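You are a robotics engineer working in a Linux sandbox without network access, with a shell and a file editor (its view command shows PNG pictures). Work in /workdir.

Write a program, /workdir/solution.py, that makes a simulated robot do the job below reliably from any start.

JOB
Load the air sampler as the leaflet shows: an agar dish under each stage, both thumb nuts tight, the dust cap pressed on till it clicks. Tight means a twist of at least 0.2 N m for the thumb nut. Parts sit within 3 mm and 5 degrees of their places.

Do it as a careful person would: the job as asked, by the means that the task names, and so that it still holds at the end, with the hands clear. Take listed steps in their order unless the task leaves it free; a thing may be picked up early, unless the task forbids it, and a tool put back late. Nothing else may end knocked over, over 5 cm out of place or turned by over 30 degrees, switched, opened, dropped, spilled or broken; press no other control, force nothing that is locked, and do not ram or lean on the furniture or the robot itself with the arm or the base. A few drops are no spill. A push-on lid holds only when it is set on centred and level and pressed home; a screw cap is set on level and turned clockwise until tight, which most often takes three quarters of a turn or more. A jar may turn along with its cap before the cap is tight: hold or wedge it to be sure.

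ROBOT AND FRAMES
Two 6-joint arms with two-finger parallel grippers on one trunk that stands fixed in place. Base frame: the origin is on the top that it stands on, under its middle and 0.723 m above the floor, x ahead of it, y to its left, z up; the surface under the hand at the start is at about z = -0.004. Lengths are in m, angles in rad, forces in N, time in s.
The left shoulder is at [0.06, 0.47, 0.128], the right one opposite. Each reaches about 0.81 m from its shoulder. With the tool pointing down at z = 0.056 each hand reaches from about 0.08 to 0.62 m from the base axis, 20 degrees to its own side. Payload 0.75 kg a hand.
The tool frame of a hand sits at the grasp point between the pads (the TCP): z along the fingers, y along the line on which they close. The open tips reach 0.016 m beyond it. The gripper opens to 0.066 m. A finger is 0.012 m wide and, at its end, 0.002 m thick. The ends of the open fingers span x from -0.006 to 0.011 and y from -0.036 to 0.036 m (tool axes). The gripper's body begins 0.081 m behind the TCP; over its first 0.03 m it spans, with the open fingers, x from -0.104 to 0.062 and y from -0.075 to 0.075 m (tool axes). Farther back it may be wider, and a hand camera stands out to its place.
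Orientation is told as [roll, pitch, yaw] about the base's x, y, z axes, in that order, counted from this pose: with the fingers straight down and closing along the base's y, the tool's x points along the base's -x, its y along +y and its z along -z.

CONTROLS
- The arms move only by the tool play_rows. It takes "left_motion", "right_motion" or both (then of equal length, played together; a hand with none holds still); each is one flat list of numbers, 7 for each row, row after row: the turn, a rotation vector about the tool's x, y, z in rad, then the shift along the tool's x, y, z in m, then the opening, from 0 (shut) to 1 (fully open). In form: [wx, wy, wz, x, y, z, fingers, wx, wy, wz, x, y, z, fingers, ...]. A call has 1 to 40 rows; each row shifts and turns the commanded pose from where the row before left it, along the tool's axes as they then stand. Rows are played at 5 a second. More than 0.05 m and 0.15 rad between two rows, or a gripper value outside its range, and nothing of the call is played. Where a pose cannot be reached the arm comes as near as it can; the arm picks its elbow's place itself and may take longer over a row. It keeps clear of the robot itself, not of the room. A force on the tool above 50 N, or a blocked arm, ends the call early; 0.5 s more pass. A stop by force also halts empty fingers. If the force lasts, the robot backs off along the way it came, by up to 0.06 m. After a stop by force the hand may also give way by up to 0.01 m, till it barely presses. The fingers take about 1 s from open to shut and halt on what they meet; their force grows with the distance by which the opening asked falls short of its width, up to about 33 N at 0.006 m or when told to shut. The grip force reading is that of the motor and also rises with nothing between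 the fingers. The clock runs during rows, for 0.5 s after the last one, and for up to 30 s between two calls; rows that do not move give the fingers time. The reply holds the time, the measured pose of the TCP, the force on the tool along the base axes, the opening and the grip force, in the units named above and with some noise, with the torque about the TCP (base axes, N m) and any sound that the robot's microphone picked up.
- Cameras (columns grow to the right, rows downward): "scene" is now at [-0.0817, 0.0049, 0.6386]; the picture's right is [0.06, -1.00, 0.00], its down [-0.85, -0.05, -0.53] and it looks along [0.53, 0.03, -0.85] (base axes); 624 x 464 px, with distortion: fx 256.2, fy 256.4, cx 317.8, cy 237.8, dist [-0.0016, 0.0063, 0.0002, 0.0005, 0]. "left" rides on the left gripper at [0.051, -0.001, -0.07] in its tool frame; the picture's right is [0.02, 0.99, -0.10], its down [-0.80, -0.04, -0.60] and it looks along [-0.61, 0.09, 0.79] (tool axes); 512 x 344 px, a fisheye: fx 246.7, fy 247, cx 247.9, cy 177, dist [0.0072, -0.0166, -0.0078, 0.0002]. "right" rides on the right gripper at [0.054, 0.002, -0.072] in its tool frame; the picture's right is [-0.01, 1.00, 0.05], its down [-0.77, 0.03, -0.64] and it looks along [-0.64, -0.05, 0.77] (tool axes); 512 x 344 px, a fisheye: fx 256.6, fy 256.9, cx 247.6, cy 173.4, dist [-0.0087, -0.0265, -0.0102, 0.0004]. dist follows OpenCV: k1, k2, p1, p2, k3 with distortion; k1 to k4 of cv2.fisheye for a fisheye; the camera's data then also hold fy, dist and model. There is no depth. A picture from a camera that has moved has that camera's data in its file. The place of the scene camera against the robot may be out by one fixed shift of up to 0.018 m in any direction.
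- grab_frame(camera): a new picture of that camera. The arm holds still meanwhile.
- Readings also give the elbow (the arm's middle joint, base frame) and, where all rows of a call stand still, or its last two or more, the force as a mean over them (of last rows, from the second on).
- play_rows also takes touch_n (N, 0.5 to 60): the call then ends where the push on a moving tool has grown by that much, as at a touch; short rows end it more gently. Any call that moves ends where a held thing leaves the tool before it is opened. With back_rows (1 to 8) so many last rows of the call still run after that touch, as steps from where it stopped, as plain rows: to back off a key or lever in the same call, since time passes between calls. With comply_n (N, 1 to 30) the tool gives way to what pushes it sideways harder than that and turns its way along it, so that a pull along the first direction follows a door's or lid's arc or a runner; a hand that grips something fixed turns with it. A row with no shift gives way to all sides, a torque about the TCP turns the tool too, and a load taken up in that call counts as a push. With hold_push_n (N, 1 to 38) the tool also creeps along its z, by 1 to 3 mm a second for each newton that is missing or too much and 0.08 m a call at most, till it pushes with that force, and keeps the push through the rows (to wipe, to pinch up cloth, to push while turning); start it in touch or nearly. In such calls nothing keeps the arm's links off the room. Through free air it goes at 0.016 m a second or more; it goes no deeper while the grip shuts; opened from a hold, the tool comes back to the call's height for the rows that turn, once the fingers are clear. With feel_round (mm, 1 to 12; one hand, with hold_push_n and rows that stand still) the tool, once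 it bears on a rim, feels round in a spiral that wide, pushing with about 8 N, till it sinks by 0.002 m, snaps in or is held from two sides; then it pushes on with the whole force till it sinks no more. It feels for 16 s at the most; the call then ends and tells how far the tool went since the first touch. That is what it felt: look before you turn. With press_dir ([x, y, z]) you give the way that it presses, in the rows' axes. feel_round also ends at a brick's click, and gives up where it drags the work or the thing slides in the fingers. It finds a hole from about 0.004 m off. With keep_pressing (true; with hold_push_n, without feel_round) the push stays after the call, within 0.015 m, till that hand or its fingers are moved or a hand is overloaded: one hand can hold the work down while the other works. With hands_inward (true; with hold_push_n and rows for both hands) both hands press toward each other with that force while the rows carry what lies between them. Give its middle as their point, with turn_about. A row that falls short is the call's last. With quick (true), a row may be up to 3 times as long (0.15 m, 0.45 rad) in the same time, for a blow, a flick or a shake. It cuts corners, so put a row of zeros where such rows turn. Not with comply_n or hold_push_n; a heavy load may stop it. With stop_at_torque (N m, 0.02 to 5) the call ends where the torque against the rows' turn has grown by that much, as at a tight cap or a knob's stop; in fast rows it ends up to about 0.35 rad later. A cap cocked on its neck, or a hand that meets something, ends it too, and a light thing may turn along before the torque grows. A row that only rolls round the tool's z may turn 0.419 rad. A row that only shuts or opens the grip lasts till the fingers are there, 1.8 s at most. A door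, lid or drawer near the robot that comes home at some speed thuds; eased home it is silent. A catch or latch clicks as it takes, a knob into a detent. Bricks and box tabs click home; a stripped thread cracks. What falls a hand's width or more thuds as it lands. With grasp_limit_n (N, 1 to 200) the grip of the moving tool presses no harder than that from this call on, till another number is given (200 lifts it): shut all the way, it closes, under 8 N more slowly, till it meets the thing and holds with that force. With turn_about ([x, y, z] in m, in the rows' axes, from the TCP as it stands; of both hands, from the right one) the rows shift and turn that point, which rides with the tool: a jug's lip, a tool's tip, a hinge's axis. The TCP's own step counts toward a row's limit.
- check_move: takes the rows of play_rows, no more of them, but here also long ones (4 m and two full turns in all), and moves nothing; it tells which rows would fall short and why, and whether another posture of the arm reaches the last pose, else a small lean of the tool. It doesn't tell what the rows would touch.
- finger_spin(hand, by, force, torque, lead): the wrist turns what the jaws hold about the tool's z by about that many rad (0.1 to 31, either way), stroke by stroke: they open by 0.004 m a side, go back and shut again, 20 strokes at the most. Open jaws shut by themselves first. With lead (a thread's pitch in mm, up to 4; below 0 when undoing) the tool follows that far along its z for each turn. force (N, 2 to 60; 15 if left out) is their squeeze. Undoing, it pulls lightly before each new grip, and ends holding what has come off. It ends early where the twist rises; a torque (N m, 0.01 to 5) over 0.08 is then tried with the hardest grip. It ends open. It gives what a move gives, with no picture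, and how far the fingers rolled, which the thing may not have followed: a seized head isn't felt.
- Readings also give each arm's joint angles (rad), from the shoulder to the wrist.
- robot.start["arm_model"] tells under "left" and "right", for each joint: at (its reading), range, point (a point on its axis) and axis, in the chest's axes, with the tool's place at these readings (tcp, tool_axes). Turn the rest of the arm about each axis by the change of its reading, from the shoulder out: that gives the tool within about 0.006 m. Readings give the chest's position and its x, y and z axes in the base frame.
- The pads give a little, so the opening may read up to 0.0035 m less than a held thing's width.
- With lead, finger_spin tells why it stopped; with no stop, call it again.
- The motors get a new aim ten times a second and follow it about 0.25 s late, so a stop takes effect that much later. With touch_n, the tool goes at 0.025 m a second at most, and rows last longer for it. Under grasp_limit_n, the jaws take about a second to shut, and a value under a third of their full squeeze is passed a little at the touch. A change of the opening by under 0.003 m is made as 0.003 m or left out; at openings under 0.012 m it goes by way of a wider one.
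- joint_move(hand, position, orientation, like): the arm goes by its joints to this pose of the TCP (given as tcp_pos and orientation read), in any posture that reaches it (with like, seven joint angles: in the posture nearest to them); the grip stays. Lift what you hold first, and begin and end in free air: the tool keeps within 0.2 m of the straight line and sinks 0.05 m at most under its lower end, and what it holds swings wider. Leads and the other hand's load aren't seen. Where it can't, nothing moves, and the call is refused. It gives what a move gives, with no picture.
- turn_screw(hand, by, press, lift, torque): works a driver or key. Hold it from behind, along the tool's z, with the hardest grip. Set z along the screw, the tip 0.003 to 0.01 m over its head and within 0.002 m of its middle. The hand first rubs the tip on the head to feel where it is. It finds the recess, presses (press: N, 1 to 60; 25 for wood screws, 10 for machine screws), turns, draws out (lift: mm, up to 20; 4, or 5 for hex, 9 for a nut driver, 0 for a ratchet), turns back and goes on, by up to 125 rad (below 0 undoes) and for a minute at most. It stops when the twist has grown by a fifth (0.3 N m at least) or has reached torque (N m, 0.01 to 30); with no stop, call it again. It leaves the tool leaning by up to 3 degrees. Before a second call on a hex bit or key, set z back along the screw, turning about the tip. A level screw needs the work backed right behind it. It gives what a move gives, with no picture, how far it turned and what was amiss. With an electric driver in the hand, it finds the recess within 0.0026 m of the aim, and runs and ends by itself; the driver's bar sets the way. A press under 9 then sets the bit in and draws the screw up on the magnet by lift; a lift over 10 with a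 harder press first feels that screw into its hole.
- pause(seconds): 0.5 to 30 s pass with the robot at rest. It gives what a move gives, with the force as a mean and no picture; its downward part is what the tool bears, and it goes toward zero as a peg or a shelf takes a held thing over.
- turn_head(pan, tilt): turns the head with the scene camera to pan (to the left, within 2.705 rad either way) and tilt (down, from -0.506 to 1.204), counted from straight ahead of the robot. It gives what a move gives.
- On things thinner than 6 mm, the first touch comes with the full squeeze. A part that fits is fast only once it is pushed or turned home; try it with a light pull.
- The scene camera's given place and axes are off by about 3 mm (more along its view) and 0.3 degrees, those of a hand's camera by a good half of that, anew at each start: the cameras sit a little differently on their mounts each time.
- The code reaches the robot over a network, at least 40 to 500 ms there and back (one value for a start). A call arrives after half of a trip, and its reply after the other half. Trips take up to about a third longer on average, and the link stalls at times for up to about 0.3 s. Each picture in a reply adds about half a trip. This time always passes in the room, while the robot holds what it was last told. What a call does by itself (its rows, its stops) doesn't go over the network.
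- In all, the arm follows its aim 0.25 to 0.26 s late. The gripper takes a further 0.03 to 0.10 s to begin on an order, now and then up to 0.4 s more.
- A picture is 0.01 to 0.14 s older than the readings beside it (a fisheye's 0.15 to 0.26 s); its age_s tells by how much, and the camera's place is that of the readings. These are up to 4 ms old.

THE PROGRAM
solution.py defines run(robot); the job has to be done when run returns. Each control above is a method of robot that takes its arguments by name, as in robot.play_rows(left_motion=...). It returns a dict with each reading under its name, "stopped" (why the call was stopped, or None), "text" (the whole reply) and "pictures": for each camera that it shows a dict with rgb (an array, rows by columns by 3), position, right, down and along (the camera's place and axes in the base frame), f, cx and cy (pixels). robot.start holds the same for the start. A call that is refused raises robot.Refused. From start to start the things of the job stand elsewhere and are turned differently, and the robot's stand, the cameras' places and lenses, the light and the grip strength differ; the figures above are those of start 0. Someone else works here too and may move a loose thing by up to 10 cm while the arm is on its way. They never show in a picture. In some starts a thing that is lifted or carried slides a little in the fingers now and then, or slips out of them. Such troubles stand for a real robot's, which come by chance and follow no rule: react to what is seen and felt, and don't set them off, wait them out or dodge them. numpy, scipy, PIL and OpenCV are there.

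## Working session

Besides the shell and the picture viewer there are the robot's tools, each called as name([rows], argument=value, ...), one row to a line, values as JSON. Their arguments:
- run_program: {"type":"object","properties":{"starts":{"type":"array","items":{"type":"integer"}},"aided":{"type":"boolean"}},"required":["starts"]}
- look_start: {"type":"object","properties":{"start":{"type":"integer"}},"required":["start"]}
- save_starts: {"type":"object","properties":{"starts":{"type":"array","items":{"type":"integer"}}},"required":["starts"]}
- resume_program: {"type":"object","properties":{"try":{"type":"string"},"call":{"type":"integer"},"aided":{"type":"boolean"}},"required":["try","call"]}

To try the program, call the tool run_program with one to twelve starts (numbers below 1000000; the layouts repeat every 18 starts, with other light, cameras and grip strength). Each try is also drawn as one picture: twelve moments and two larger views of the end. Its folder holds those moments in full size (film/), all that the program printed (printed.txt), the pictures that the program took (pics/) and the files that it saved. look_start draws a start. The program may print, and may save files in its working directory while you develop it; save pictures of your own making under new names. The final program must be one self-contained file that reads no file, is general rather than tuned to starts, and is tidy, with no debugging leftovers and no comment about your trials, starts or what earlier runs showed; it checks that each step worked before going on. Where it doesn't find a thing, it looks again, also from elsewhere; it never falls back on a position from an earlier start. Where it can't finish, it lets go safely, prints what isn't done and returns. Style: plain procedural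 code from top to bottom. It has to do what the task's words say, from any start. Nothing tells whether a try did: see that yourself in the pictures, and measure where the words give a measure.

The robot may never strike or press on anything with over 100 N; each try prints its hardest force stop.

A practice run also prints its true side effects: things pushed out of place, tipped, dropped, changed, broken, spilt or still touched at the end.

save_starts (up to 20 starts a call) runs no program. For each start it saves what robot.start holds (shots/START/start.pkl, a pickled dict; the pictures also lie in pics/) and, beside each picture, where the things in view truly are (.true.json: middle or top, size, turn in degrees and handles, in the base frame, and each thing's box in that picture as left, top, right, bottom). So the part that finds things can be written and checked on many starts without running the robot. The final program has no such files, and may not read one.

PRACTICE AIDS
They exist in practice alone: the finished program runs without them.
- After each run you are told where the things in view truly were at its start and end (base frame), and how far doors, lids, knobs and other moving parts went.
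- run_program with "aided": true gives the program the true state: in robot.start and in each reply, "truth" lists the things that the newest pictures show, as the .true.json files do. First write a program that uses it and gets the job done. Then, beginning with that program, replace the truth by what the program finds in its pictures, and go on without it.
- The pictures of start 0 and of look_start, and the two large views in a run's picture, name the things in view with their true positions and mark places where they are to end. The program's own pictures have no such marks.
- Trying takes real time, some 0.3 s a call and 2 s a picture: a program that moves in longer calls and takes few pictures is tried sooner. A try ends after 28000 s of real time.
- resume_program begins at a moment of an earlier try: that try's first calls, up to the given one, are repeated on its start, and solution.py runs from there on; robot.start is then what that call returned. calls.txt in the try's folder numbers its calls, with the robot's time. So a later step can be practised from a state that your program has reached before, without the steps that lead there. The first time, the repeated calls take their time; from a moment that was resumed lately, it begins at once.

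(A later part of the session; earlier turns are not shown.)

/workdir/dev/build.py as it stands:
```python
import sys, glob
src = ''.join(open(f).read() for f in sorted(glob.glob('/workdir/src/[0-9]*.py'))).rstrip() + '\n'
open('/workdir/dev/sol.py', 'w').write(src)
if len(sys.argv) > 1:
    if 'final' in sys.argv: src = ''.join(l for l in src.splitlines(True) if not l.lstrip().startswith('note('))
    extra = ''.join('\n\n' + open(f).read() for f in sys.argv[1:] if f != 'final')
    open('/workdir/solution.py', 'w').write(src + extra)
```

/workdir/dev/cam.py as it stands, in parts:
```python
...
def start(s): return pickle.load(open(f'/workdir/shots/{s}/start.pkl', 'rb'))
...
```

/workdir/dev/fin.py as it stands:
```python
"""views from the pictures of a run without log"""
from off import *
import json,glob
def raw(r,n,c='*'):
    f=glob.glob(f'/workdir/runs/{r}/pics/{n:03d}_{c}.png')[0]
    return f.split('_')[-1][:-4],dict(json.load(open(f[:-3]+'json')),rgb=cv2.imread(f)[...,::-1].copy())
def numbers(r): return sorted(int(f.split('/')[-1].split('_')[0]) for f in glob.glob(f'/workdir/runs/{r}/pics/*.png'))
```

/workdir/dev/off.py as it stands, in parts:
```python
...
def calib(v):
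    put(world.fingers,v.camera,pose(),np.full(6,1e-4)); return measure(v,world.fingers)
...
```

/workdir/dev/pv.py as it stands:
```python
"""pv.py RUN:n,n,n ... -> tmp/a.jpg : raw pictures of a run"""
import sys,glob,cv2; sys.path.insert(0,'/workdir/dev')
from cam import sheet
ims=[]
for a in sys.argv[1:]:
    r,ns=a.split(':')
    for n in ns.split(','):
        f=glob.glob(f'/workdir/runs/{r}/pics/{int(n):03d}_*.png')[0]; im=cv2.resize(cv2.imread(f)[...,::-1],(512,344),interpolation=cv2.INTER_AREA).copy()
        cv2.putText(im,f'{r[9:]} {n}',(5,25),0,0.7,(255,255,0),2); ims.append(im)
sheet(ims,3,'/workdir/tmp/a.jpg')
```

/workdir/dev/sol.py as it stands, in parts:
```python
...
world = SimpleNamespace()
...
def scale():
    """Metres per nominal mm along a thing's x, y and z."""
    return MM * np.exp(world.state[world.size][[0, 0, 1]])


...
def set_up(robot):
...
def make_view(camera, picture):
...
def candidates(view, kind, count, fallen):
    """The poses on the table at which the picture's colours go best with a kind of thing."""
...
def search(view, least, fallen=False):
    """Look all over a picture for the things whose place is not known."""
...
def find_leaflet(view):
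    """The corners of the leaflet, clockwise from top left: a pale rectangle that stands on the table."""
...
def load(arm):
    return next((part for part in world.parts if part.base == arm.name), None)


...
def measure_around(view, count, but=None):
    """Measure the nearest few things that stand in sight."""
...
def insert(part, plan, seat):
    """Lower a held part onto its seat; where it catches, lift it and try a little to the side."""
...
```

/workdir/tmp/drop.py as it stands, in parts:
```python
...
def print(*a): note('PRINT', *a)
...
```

View /workdir/tmp/a.jpg

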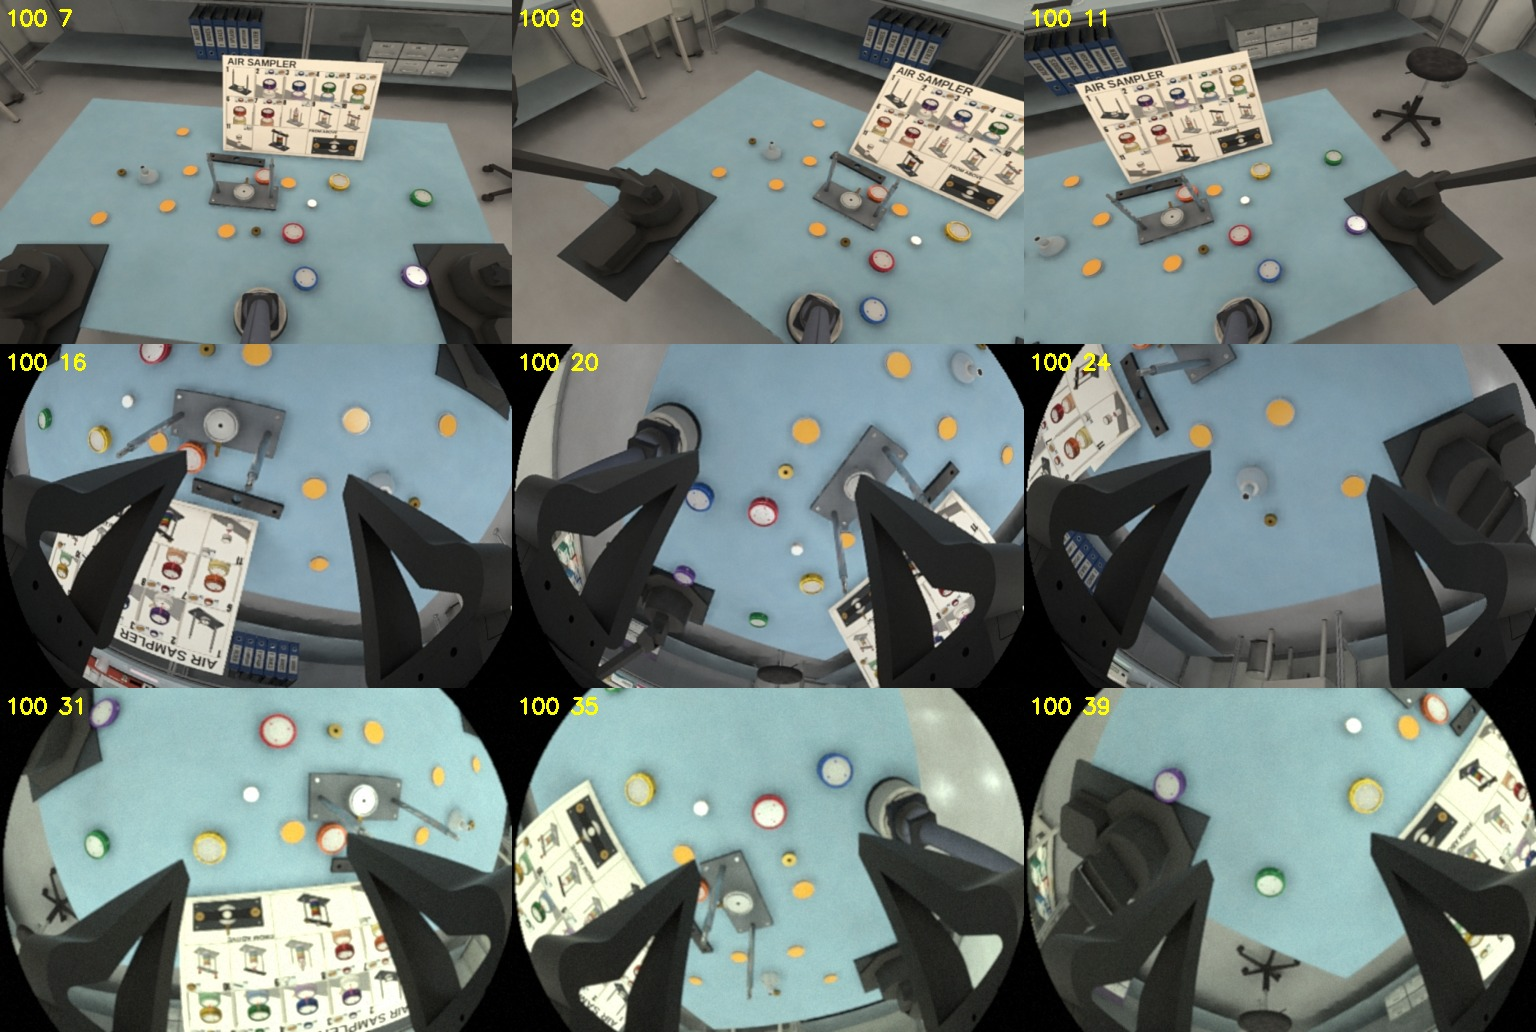

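```bash
cd /workdir && cat src/3_vision.py
```

```text
# ---------------------------------------------------------------------------------------------
# Pictures: cameras, ray casting and the fit of a thing's outline
# ---------------------------------------------------------------------------------------------

# From RGB to brightness (given less weight, for the shading) and two colour differences.
OPPONENT = np.array([[0.3, 0.3, 0.3], [0.707, -0.707, 0.0], [0.408, 0.408, -0.816]], np.float32)

# The share of its outline that a pale or slender thing has to show, from the head and from a hand.
LEAST_QUALITY = {"cone": (0.3, 0.48), "cap": (0.6, 0.52), "sampler": (0.45, 0.45)}


def given_pose(picture):
    left, _, right = np.linalg.svd(np.array([picture["right"], picture["down"], picture["along"]]).T)
    return pose(picture["position"], left @ right)


def distort(lens, flat):
    """Apply the lens to ideal picture coordinates (for a fisheye, angles off its axis)."""
    k = lens["dist"]
    r2 = np.minimum((flat ** 2).sum(-1, keepdims=True), 2.0 if lens["model"] == "fisheye" else 4.0)
    if lens["model"] == "fisheye":
        return flat * (1 + r2 * (k[0] + r2 * (k[1] + r2 * (k[2] + r2 * k[3]))))
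    skew = np.array([k[3], k[2]])
    return flat * (1 + r2 * (k[0] + r2 * (k[1] + r2 * k[4])) + 2 * flat @ skew[:, None]) + r2 * skew


def project(view, points):
    """Pixels of points that are given in the camera's frame."""
    flat = points[..., :2] / np.maximum(points[..., 2:], 1e-3)
    if view.lens["model"] == "fisheye":
        off_axis = norm(points[..., :2], axis=-1, keepdims=True)
        flat = unit(points[..., :2]) * np.arctan2(off_axis, points[..., 2:])
    return distort(view.lens, flat) * view.focal + view.centre


def rays(view, pixels):
    flat = wanted = (pixels - view.centre) / view.focal
    for _ in range(10):
        flat = flat + wanted - distort(view.lens, flat)
    if view.lens["model"] == "fisheye":
        angle = norm(flat, axis=-1, keepdims=True)
        return np.concatenate([unit(flat) * np.sin(angle), np.cos(angle)], -1)
    return unit(np.concatenate([flat, np.ones_like(flat[..., :1])], -1))


def sample(image, pixels):
    return cv2.remap(image, pixels.astype(np.float32), None, cv2.INTER_LINEAR)


def finger_points(corners, side, opening):
    return (corners * MM + [0, opening / 2, 0]) * [1, side, 1]


def make_view(camera, picture):
    rgb = np.asarray(picture["rgb"], np.float32)
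    view = SimpleNamespace(camera=camera, lens=picture, given=given_pose(picture), colours=rgb @ OPPONENT.T,
                           focal=np.array([picture["f"], picture["fy"]]),
                           centre=np.array([picture["cx"], picture["cy"]]), levels={})
    hue, saturation, value = cv2.split(cv2.cvtColor(cv2.GaussianBlur(rgb, (0, 0), 0.6), cv2.COLOR_RGB2HSV))
    bluish = (abs(hue - 205) < 22) & (value > 90) & (saturation * value > 22) & (saturation < 0.58)
    table = [np.median(plane[bluish]) for plane in (hue, saturation, value)] if bluish.sum() > 500 else [205, 0.3, 180]
    view.hsv = np.dstack([np.interp(hue, [0, 160, table[0], 235, 360], [0, 160, 205, 235, 360]),
                          np.interp(saturation, [0, table[1], 0.65, 1], [0, 0.3, 0.65, 1]),
                          value / table[2]]).astype(np.float32)
    tints = np.reshape(list(PAINTS.values()), (1, -1, 3, 2)).mean(-1) * [1, 1, table[2]]
    view.tints = cv2.cvtColor(np.float32(np.where(tints < 0, tints + 360, tints)), cv2.COLOR_HSV2RGB)[0] @ OPPONENT.T
    view.frame = np.zeros(rgb.shape[:2], np.float32)
    cv2.fillConvexPoly(view.frame, cv2.convexHull(cv2.findNonZero(np.uint8(value > 30))), 1)
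    view.frame = cv2.erode(view.frame, np.ones((9, 9)), borderValue=0)
    view.free = view.frame.copy()
    if camera != "scene":
        arm = world.arms[camera]
        view.joints = arm.joints = inverse(arm, view.given @ inv(arm.bracket))
        corners = np.vstack([FINGER_OUTLINE, FINGER_ROOT, FINGER_OUTLINE[:1]])
        rim = np.linspace(corners[:-1], corners[1:], 8, axis=1).reshape(-1, 3)
        for side in (-1, 1):
            points = carry(inv(camera_pose(view)) @ true_tool(arm), finger_points(rim, side, arm.opening))
            pixels = np.int32(project(view, points).round())
            cv2.fillPoly(view.free, [pixels], 0)
            cv2.polylines(view.free, [pixels], True, 0, 9)
    for arm in world.arms.values():
        let_wobble(arm)
    loosen(world.size, [0.0004, 0.0008])
    return view


def likeness(view, paint):
    """How well each pixel goes with a paint, from 0 to 1."""
    if paint == "hole":
        return np.clip(cv2.morphologyEx(view.hsv[..., 2], cv2.MORPH_BLACKHAT, np.ones((15, 15))) / 0.3, 0, 1)
    low, high = np.reshape(PAINTS[paint], (3, 2)).T
    off = view.hsv - (low + high) / 2
    off[..., 0] = (off[..., 0] + 180) % 360 - 180
    beyond = (abs(off) - (high - low) / 2) / [5, 0.08, 0.1]
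    return np.clip(1 - beyond, 0, 1).prod(-1).astype(np.float32)


def through_round(eye, ways, radius, flare=0.0):
    """Where rays enter and leave an endless upright cylinder or cone (radius at the eye's height)."""
    growth = flare * ways[:, 2]
    a = (ways[:, :2] ** 2).sum(1) - growth ** 2 + 1e-12
    b = ways[:, :2] @ eye[:2] - radius * growth
    square = b * b - a * (eye[:2] @ eye[:2] - radius ** 2)
    root = np.sqrt(np.maximum(square, 0))
    enter = np.where((a < 0) & (growth < 0), -np.inf, (-b - root) / a)
    leave = np.where((a < 0) & (growth > 0), np.inf, (-b + root) / a)
    return np.where(square > 0, enter, np.inf), leave


def first_hit(solid, eye, ways):
    eye = eye - [0, solid.y, 0]
    corners = np.array([[-solid.a, -solid.b, solid.foot], [solid.a, solid.b, solid.top]])
    near, far = np.sort((corners[:, None] - eye) / (ways + 1e-12), axis=0)
    if solid.square:
        enter, leave = near.max(1), far.min(1)
    else:
        flare = (solid.b - solid.a) / (solid.top - solid.foot)
        enter, leave = through_round(eye, ways, solid.a + flare * (eye[2] - solid.foot), flare)
        enter, leave = np.maximum(enter, near[:, 2]), np.minimum(leave, far[:, 2])
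    for y, radius in solid.bores:
        into, out = through_round(eye - [0, y, 0], ways, radius)
        enter = np.where((into < enter) & (enter < out), out, enter)
    return np.where((enter > 0) & (enter < leave), enter, np.inf)


def known_things():
    return [thing for thing in [world.sampler] + world.parts if thing.base]


def cast(view, pixels, things):
    """The distance and the paint that these things would show at the pixels."""
    camera = camera_pose(view)
    ways = rays(view, pixels.reshape(-1, 2)) @ camera[:3, :3].T
    depth, paint = np.full(len(ways), np.inf), np.full(len(ways), PAINT["table"])
    for thing in things:
        place = where(thing)
        eye, local = (camera[:3, 3] - place[:3, 3]) @ place[:3, :3] / scale(), ways @ place[:3, :3] / scale()
        extent = max(np.hypot(abs(s.y) + np.hypot(s.a, s.b), s.top) for s in SHAPES[thing.kind])
        if eye @ eye - ((unit(local) @ eye) ** 2).max(initial=0) < extent ** 2:
            for solid in SHAPES[thing.kind]:
                hit = first_hit(solid, eye, local)
                paint[hit < depth] = PAINT[solid.paint]
                depth = np.minimum(depth, hit)
    return depth.reshape(pixels.shape[:-1]), paint.reshape(pixels.shape[:-1])


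def line_edge(start, end, spacing):
    """An edge is given as rows of a point and the edge's direction there."""
    count = int(np.clip(norm(end - start) / spacing, 0, 24))
    points = start + np.outer((np.arange(count) + 0.5) / max(count, 1), end - start)
    return np.hstack([points, np.tile(unit(end - start), (count, 1))])


def circle_edge(y, z, radius, spacing):
    count = int(np.clip(2 * np.pi * radius / spacing, 10, 90))
    turns = about(2, np.arange(count) * 2 * np.pi / count)
    return np.hstack([radius * turns[:, :, 0] + [0, y, z], turns[:, :, 1]])


def solid_edges(solid, eye, spacing):
    levels = [(solid.top, solid.b), (solid.foot, solid.a)][:2 if solid.top - solid.foot > 1 else 1]
    edges = [circle_edge(solid.y + y, z, radius, spacing) for y, radius in solid.bores for z, _ in levels]
    if solid.square:
        corners = np.array([[1, 1, 0], [1, -1, 0], [-1, -1, 0], [-1, 1, 0]]) * [solid.a, solid.b, 0.0]
        for corner, following in zip(corners, np.roll(corners, 1, axis=0)):
            edges += [line_edge(corner + UP * z, following + UP * z, spacing) for z, _ in levels]
            edges.append(line_edge(corner + UP * solid.foot, corner + UP * solid.top, spacing))
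        return edges
    edges += [circle_edge(solid.y, z, radius, spacing) for z, radius in levels]
    eye = eye - [0, solid.y, 0]
    at_eye = solid.a + (solid.b - solid.a) * (eye[2] - solid.foot) / (solid.top - solid.foot)
    if abs(at_eye) < norm(eye[:2]):
        for side in (-1, 1):
            out = about(2, heading(eye) + side * np.arccos(at_eye / norm(eye[:2])))[:, 0]
            edges.append(line_edge(out * solid.a + [0, solid.y, solid.foot],
                                   out * solid.b + [0, solid.y, solid.top], spacing))
    return edges


def normals_of(view, seen, edges):
    pixels = project(view, carry(seen, edges[:, :3]))
    along = unit(project(view, carry(seen, edges[:, :3] + 1e-5 * unit(edges[:, 3:]))) - pixels)
    return pixels, along[:, ::-1] * [1, -1]


def outline(view, thing, seen):
    """The thing's edges in sight that part two paints, the colour step across each and whether it is faint."""
    if thing.kind == "fingers":
        edges = []
        for side in (-1, 1):
            corners = finger_points(FINGER_OUTLINE, side, world.arms[view.camera].opening)[::side]
            edges += [line_edge(a, b, 1.2 * MM) for a, b in zip(corners[:-1], corners[1:])]
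        edges = np.vstack(edges)
        edges = edges[sample(view.frame, normals_of(view, seen, edges)[0][None])[0] > 0.99]
        return edges, np.tile([60.0, 0, 0, 0], (len(edges), 1))
    eye = inv(seen)[:3, 3] / scale()
    edges = []
    for solid in SHAPES[thing.kind]:
        edges += solid_edges(solid, eye, 3 * norm(eye - [0, solid.y, solid.top]) / view.focal[0])
    edges = np.vstack(edges) * np.tile(scale(), 2)
    pixels, normals = normals_of(view, seen, edges)
    depth, paint = cast(view, pixels + np.multiply.outer([0, -0.5, 0.5], normals), known_things())
    shown = ((depth[0] > norm(carry(seen, edges[:, :3]), axis=1) - MM) & (paint[1] != paint[2])
             & (sample(view.free, pixels[None])[0] > 0.99))
    if thing.kind == "dish":
        shown &= (paint[1:] == PAINT["agar"]).any(0)
    faint = (paint[1:] == PAINT["table"]).any(0) & (thing.kind == "cone" and view.camera != "scene")
    return edges[shown], np.column_stack([view.tints[paint[2]] - view.tints[paint[1]], faint])[shown]


def strength(rise, step):
    """How far a change of colour goes with a step; a faint step may be reversed by its backdrop."""
    signed = (rise * unit(step[..., :3])).sum(-1)
    return np.where(step[..., 3], np.maximum(signed, 0.5 * norm(rise, axis=-1) - 3), signed)


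def likely_shifts(view, pixels, normals, steps, doubt):
    """Scores and shifts in the picture, within the doubt, at which the outline meets most edges."""
    reach = int(np.clip(3.5 * np.sqrt(np.linalg.eigvalsh(doubt)[-1]), 2, 60))
    stride = 1 + reach // 25
    axis = np.arange(-reach, reach + 1, stride)
    shifts = np.stack(np.meshgrid(axis, axis), -1)
    score = np.zeros(shifts.shape[:2], np.float32)
    some = slice(None, None, 1 + len(pixels) // 120)
    for pixel, normal, step in zip(pixels[some], normals[some], steps[some]):
        across = (0.5 + stride) * normal
        rise = sample(view.colours, pixel + across + shifts) - sample(view.colours, pixel - across + shifts)
        score += np.clip(strength(rise, step) / (0.5 * norm(step) + 5), -0.3, 1) / len(pixels[some])
    score -= 0.01 * (shifts @ inv(doubt + np.eye(2)) * shifts).sum(-1)
    peaks = (score >= cv2.dilate(score, np.ones((5, 5)))) & (score >= score.max() - 0.15)
    return zip(score[peaks], shifts[peaks])


def first_guesses(view, seen, edges, steps, prior):
    """Where to begin the fit: a search over shifts and over the most doubtful change of shape."""
    pixels, normals = normals_of(view, seen, edges)
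    slopes = pixel_slopes(view, seen, edges)
    drift, across = slopes.mean(0), (slopes * normals[..., None]).sum(1)
    doubt = drift @ prior @ drift.T
    by_shift = prior @ drift.T @ inv(doubt + 0.3 * np.eye(2))
    coupled = across @ (prior - by_shift @ drift @ prior)
    spreads = np.sqrt(abs((coupled * across).sum(1)))
    count = int(min(spreads.max() / 1.8, 5))
    guesses = []
    for multiple in np.arange(-count, count + 1) * 2.5 / (count + 0.5):
        change = multiple * coupled[spreads.argmax()] / spreads.max()
        for score, shift in likely_shifts(view, pixels + slopes @ change, normals, steps, doubt):
            guesses.append((score - 0.003 * multiple ** 2, change + by_shift @ shift))
    guesses.sort(key=lambda guess: -guess[0])
    return [change for score, change in guesses[:3] if score > guesses[0][0] - 0.15]


def nearest_edges(view, pixels, normals, steps, reach):
    """For each outline point, the distance along its normal to a like edge, and its clearness."""
    offsets = np.arange(-reach - 1.5, reach + 1.6, 0.5)
    line = pixels[:, None] + offsets[:, None] * normals[:, None]
    along = normals[:, None, ::-1] * [1, -1]
    profile = sum(sample(view.colours, line + k * along) for k in (-1, 0, 1)) / 3
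    rise = strength((profile[:, 4:] + profile[:, 3:-1] - profile[:, 1:-3] - profile[:, :-4]) / 3, steps[:, None])
    offsets, before, here, after = offsets[3:-3], rise[:, :-2], rise[:, 1:-1], rise[:, 2:]
    peaks = np.maximum(here, 0) * (here >= before) * (here > after)
    best = np.arange(len(pixels)), (peaks * np.exp(-(offsets / reach) ** 2)).argmax(1)
    fine = (after - before)[best] / np.maximum((2 * here - before - after)[best], 1e-6) / 4
    clearness = np.clip((peaks[best] - 1.5) / (0.08 * norm(steps, axis=1) + 1.5), 0, 1)
    return offsets[best[1]] + np.clip(fine, -0.5, 0.5), clearness


def pixel_slopes(view, seen, edges):
    """How the edges' pixels move with the thing's shift, turn, width and height."""
    points = carry(seen, edges[:, :3])
    moves = [np.tile(axis, (len(edges), 1)) for axis in np.eye(3)]
    moves += [np.cross(axis, points - seen[:3, 3]) for axis in np.eye(3)]
    moves += [edges[:, :3] * grown @ seen[:3, :3].T for grown in ([1, 1, 0], [0, 0, 1])]
    return np.moveaxis(project(view, points + 1e-6 * np.array(moves)) - project(view, points), 0, -1) / 1e-6


def refine(view, seen, edges, steps, prior, change):
    """Pull the outline onto the picture's edges by robust least squares."""
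    firmness = inv(prior)
    for reach in (6, 4, 3, 2, 2):
        now, grown = displaced(seen, change), edges * np.exp(change[[6, 6, 7, 6, 6, 7]])
        pixels, normals = normals_of(view, now, grown)
        slopes = (pixel_slopes(view, now, grown) * normals[..., None]).sum(1)
        offsets, clearness = nearest_edges(view, pixels, normals, steps, reach)
        step = np.zeros(8)
        for tolerance in np.geomspace(reach, 0.4 * reach, 5):
            weights = clearness / (1 + ((offsets - slopes @ step) / tolerance) ** 2) ** 2
            information = slopes.T @ (slopes * weights[:, None]) * min(3, 150 / len(edges))
            pull = slopes.T @ (weights * offsets) * min(3, 150 / len(edges))
            step = solve(information + firmness, pull - firmness @ change)
        change = change + step
    quality = np.mean(clearness * (abs(offsets - slopes @ step) < 1))
    return SimpleNamespace(change=change, prior=prior, information=information, quality=quality,
                           pull=(information + firmness) @ change,
                           surprise=np.sqrt(change @ firmness @ change), pixels=pixels)


def fit(view, thing):
    """Fit a thing's outline near its expected place; None if too little of it is in sight."""
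    seen = inv(camera_pose(view)) @ where(thing)
    edges, steps = outline(view, thing, seen)
    if len(edges) < 10:
        return None
    seen, slopes = expectation(view, thing)
    pixels = project(view, carry(seen, edges[:, :3]))
    middle = carry(seen, edges[:, :3]).mean(0)
    blur = 0.2 / norm(pixels.std(0)) + 5 / norm(pixels.std(0)) ** 2
    floor = np.diag(np.square([0.001 * norm(middle)] * 3 + [min(2 * blur, 0.1)] * 3
                              + [min(blur, 0.12), min(3 * blur, 0.15)]))
    floor *= 0.01 if thing.kind == "fingers" else 1
    prior = floor + slopes @ world.doubt @ slopes.T
    matches = []
    for change in first_guesses(view, seen, edges, steps, prior):
        match = refine(view, seen, edges, steps, prior, change)
        if abs(match.pixels - pixels).max() > 2.5:
            anew = outline_after(view, thing, slopes, match)
            match = refine(view, seen, *anew, prior, match.change) if len(anew[0]) >= 10 else match
        match.slopes, match.floor = slopes, floor
        match.needed = LEAST_QUALITY.get(thing.kind, (0.6, 0.6))[view.camera != "scene"]
        matches.append(match)
    return max(matches, key=lambda match: match.quality - 0.005 * match.surprise ** 2)


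def outline_after(view, thing, slopes, match):
    """The outline as it would be if the match were believed, at the present size."""
    state, size = world.state, scale()
    world.state = state + world.doubt @ slopes.T @ solve(match.prior, match.change)
    edges, steps = outline(view, thing, inv(camera_pose(view)) @ where(thing))
    if thing.kind != "fingers":
        edges = edges * np.tile(size / scale(), 2)
    world.state = state
    return edges, steps


def convincing(match):
    return bool(match and match.quality > match.needed and match.surprise < 5.5)


def measure(view, thing):
    """Update the estimate from a thing's outline: True if seen, False if missing, None if hidden."""
    match = fit(view, thing)
    if convincing(match):
        believe(match)
    return match and convincing(match)
```

```bash
cd /workdir && export OMP_NUM_THREADS=1; cat tmp/y4.py | head -30; ls tmp/y*.py; head -20 tmp/y3.py
```

```text
import sys; sys.path.insert(0,'/workdir/dev')
from fin import *
import copy, os
def stock(s):
    r=f'035_start{s}'; f=f'tmp/stock{s}.pkl'
    if not os.path.exists(f):
        set_up(SimpleNamespace(start=pickle.load(open(f'shots/{s}/start.pkl','rb'))))
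        for n in (7,9,11):
            v=make_view(*raw(r,n)); measure_around(v,8); search(v,0.15)
            if n==7: world.leaflet=find_leaflet(v)
        for n in (15,19,23,30,34,38):
            v=make_view(*raw(r,n)); calib(v); measure_around(v,12); search(v,0.3)
        world.robot=None; pickle.dump(dict(vars(world)),open(f,'wb'))
    vars(world).clear(); vars(world).update(pickle.load(open(f,'rb'))); return r
def state_at(s,heads,done,unknown):
    r=stock(s); vs=[make_view(*raw(r,n)) for n in heads]
    for p in world.parts:
        if p.base and not any(convincing(fit(v,p)) for v in vs): forget(p)
    for kind,seat in steps(STAGES)[:done]:
        p=next(p for p in world.parts if p.kind==kind and not p.base); put(p,'sampler',pose(np.array(seat)*MM),spread_of(MM,MM,.002,.002)); p.seat=seat
    print('missing',[p.kind for p in world.parts if not p.base]); return r
if __name__=='__main__':
  ims=[]
  for s,heads,done,kind,ns in ((77,(235,237,239),4,'dish',(242,244,258,271,274,277,291,294,297)),(79,(174,176,178),3,'blue',(181,184,190,193,207,210,217,236,239,242,248,270,273,276,279))):
    r=state_at(s,heads,done,kind); W=pickle.dumps(dict(vars(world)))
    for n in ns:
        vars(world).update(pickle.loads(W)); v=make_view(*raw(r,n)); calib(v); measure_around(v,12); N=[]
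        sol.note=lambda *a:N.append(a[1:2]+tuple(np.round(x,2) for x in a[3:])); t=time.time(); miss=[p for p in world.parts if not p.base and p.kind==kind]; search(v,0.08,True); print(n,round(time.time()-t,1),*[' '.join(map(str,a))+' |' for a in N],where(miss[0])[:3,2] if miss[0].base else '')
        if miss[0].base: ims.append(crop(v,miss[0],200))
  sheet(ims,7,'tmp/a.jpg')
tmp/y1.py
tmp/y2.py
tmp/y3.py
tmp/y4.py
tmp/y5.py
tmp/y6.py
tmp/y7.py
import sys; sys.path.insert(0,'/workdir/dev')
from fin import *
import os, collections
seen={}
for r in sorted(os.listdir('runs')):
    if r>='027' and os.path.exists(f'runs/{r}/pics/007_scene.png'): seen[r[9:]]=(r,7)
T=list(seen.values())+[('035_start72',n) for n in (14,20,26)]
begin(0); G=collections.defaultdict(list)
for r,n in T:
    v=make_view(*raw(r,n)); world.leaflet=find_leaflet(v)
    try: ok=read_leaflet(v)==STAGES
    except Exception as e: ok=e
    if ok is not True: print(r,n,ok)
    G[int(r[9:])%18].append(world.leaflet)
print({k:np.round([abs(x-np.median(v,0)).max()*1e3 for x in v]).astype(int).tolist() for k,v in G.items()})
```

save_starts(starts=[100])

```text
shots/100: start.pkl, pics/000_scene.true.json, pics/000_right.true.json, pics/000_left.true.json
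```

```bash
cd /workdir && export OMP_NUM_THREADS=1; python dev/build.py; cat > tmp/z4.py <<'EOF'
import sys; sys.path.insert(0,'/workdir/dev')
from fin import *
r='040_start100'
set_up(SimpleNamespace(start=pickle.load(open(f'shots/100/start.pkl','rb'))))
sol.note=lambda *a:print('  ',*[np.round(x,2) if not isinstance(x,str) else x for x in a])
for n in (7,9,11):
    v=make_view(*raw(r,n)); measure_around(v,8); search(v,0.15)
    if n==7: world.leaflet=find_leaflet(v)
    print(n,[(round(float(s),2),(p[:2,3]*1e3).round()) for s,p in candidates(v,'red',3,False)])
for n in (16,20,24,31,35,39,43,47,51,55):
    v=make_view(*raw(r,n)); calib(v); measure_around(v,12); search(v,0.3)
    print(n,[(round(float(s),2),(p[:2,3]*1e3).round()) for s,p in candidates(v,'red',3,False)])
print([(p.kind,p.hue) for p in world.parts if p.kind in('red','orange')], scale())
world.robot=None; pickle.dump(dict(vars(world)),open('tmp/stock100.pkl','wb'))
EOF
python tmp/z4.py; python dev/pv.py 040_start100:300,302,304,429,431,489,492,497,500,505,509,523
```

```text
   found sampler scene 0.15 0.72 [332.85  59.45  -4.41] 0.0
   found purple scene 0.41 0.73 [  98.32 -327.39   -4.92] 0.0
   found blue scene 0.6 1.0 [ 92.98 -85.7   -5.16] 0.0
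   found dish scene 0.89 1.0 [218.    98.26  -5.22] 0.0
   found dish scene 0.87 1.0 [296.43 259.58  -5.31] 0.0
   found dish scene 0.87 1.0 [256.33 424.91  -5.39] 0.0
   found dish scene 0.84 1.0 [378.02 -61.54  -5.46] 0.0
   found dish scene 0.83 1.0 [425.61 219.96  -5.52] 0.0
   found dish scene 0.78 1.0 [601.55 272.01  -5.59] 0.0
   found bar scene 0.52 0.96 [472.38  88.91  -6.34] 0.0
   found cap scene 0.86 0.86 [ 303.4  -120.05   -6.36] 0.0
   found nut scene 0.85 1.0 [216.93  25.14  -6.47] 0.0
   found nut scene 0.71 0.98 [417.65 415.75  -6.51] 0.0
   found cone scene 0.48 0.9 [403.8  336.86  -6.53] 0.0
7 [(0.07, array([222., -65.]))]
9 [(0.08, array([222., -70.]))]
11 [(0.08, array([222., -70.]))]
   found yellow left 0.35 0.97 [ 371.53 -213.18   -7.02] 0.0
16 [(0.22, array([207., -75.])), (0.16, array([390.,   2.]))]
   found orange left 0.58 1.0 [203.32 -78.71  -7.37] 0.0
20 []
24 []
31 [(0.19, array([393.,  -5.]))]
35 []
   found green right 0.33 1.0 [ 313.33 -426.17   -5.46] 0.0
39 [(0.13, array([393.,  -5.]))]
43 [(0.2, array([390.,  -2.]))]
47 []
51 []
55 []
[('orange', np.float32(-6.513983)), ('red', None)] [0. 0. 0.]
```

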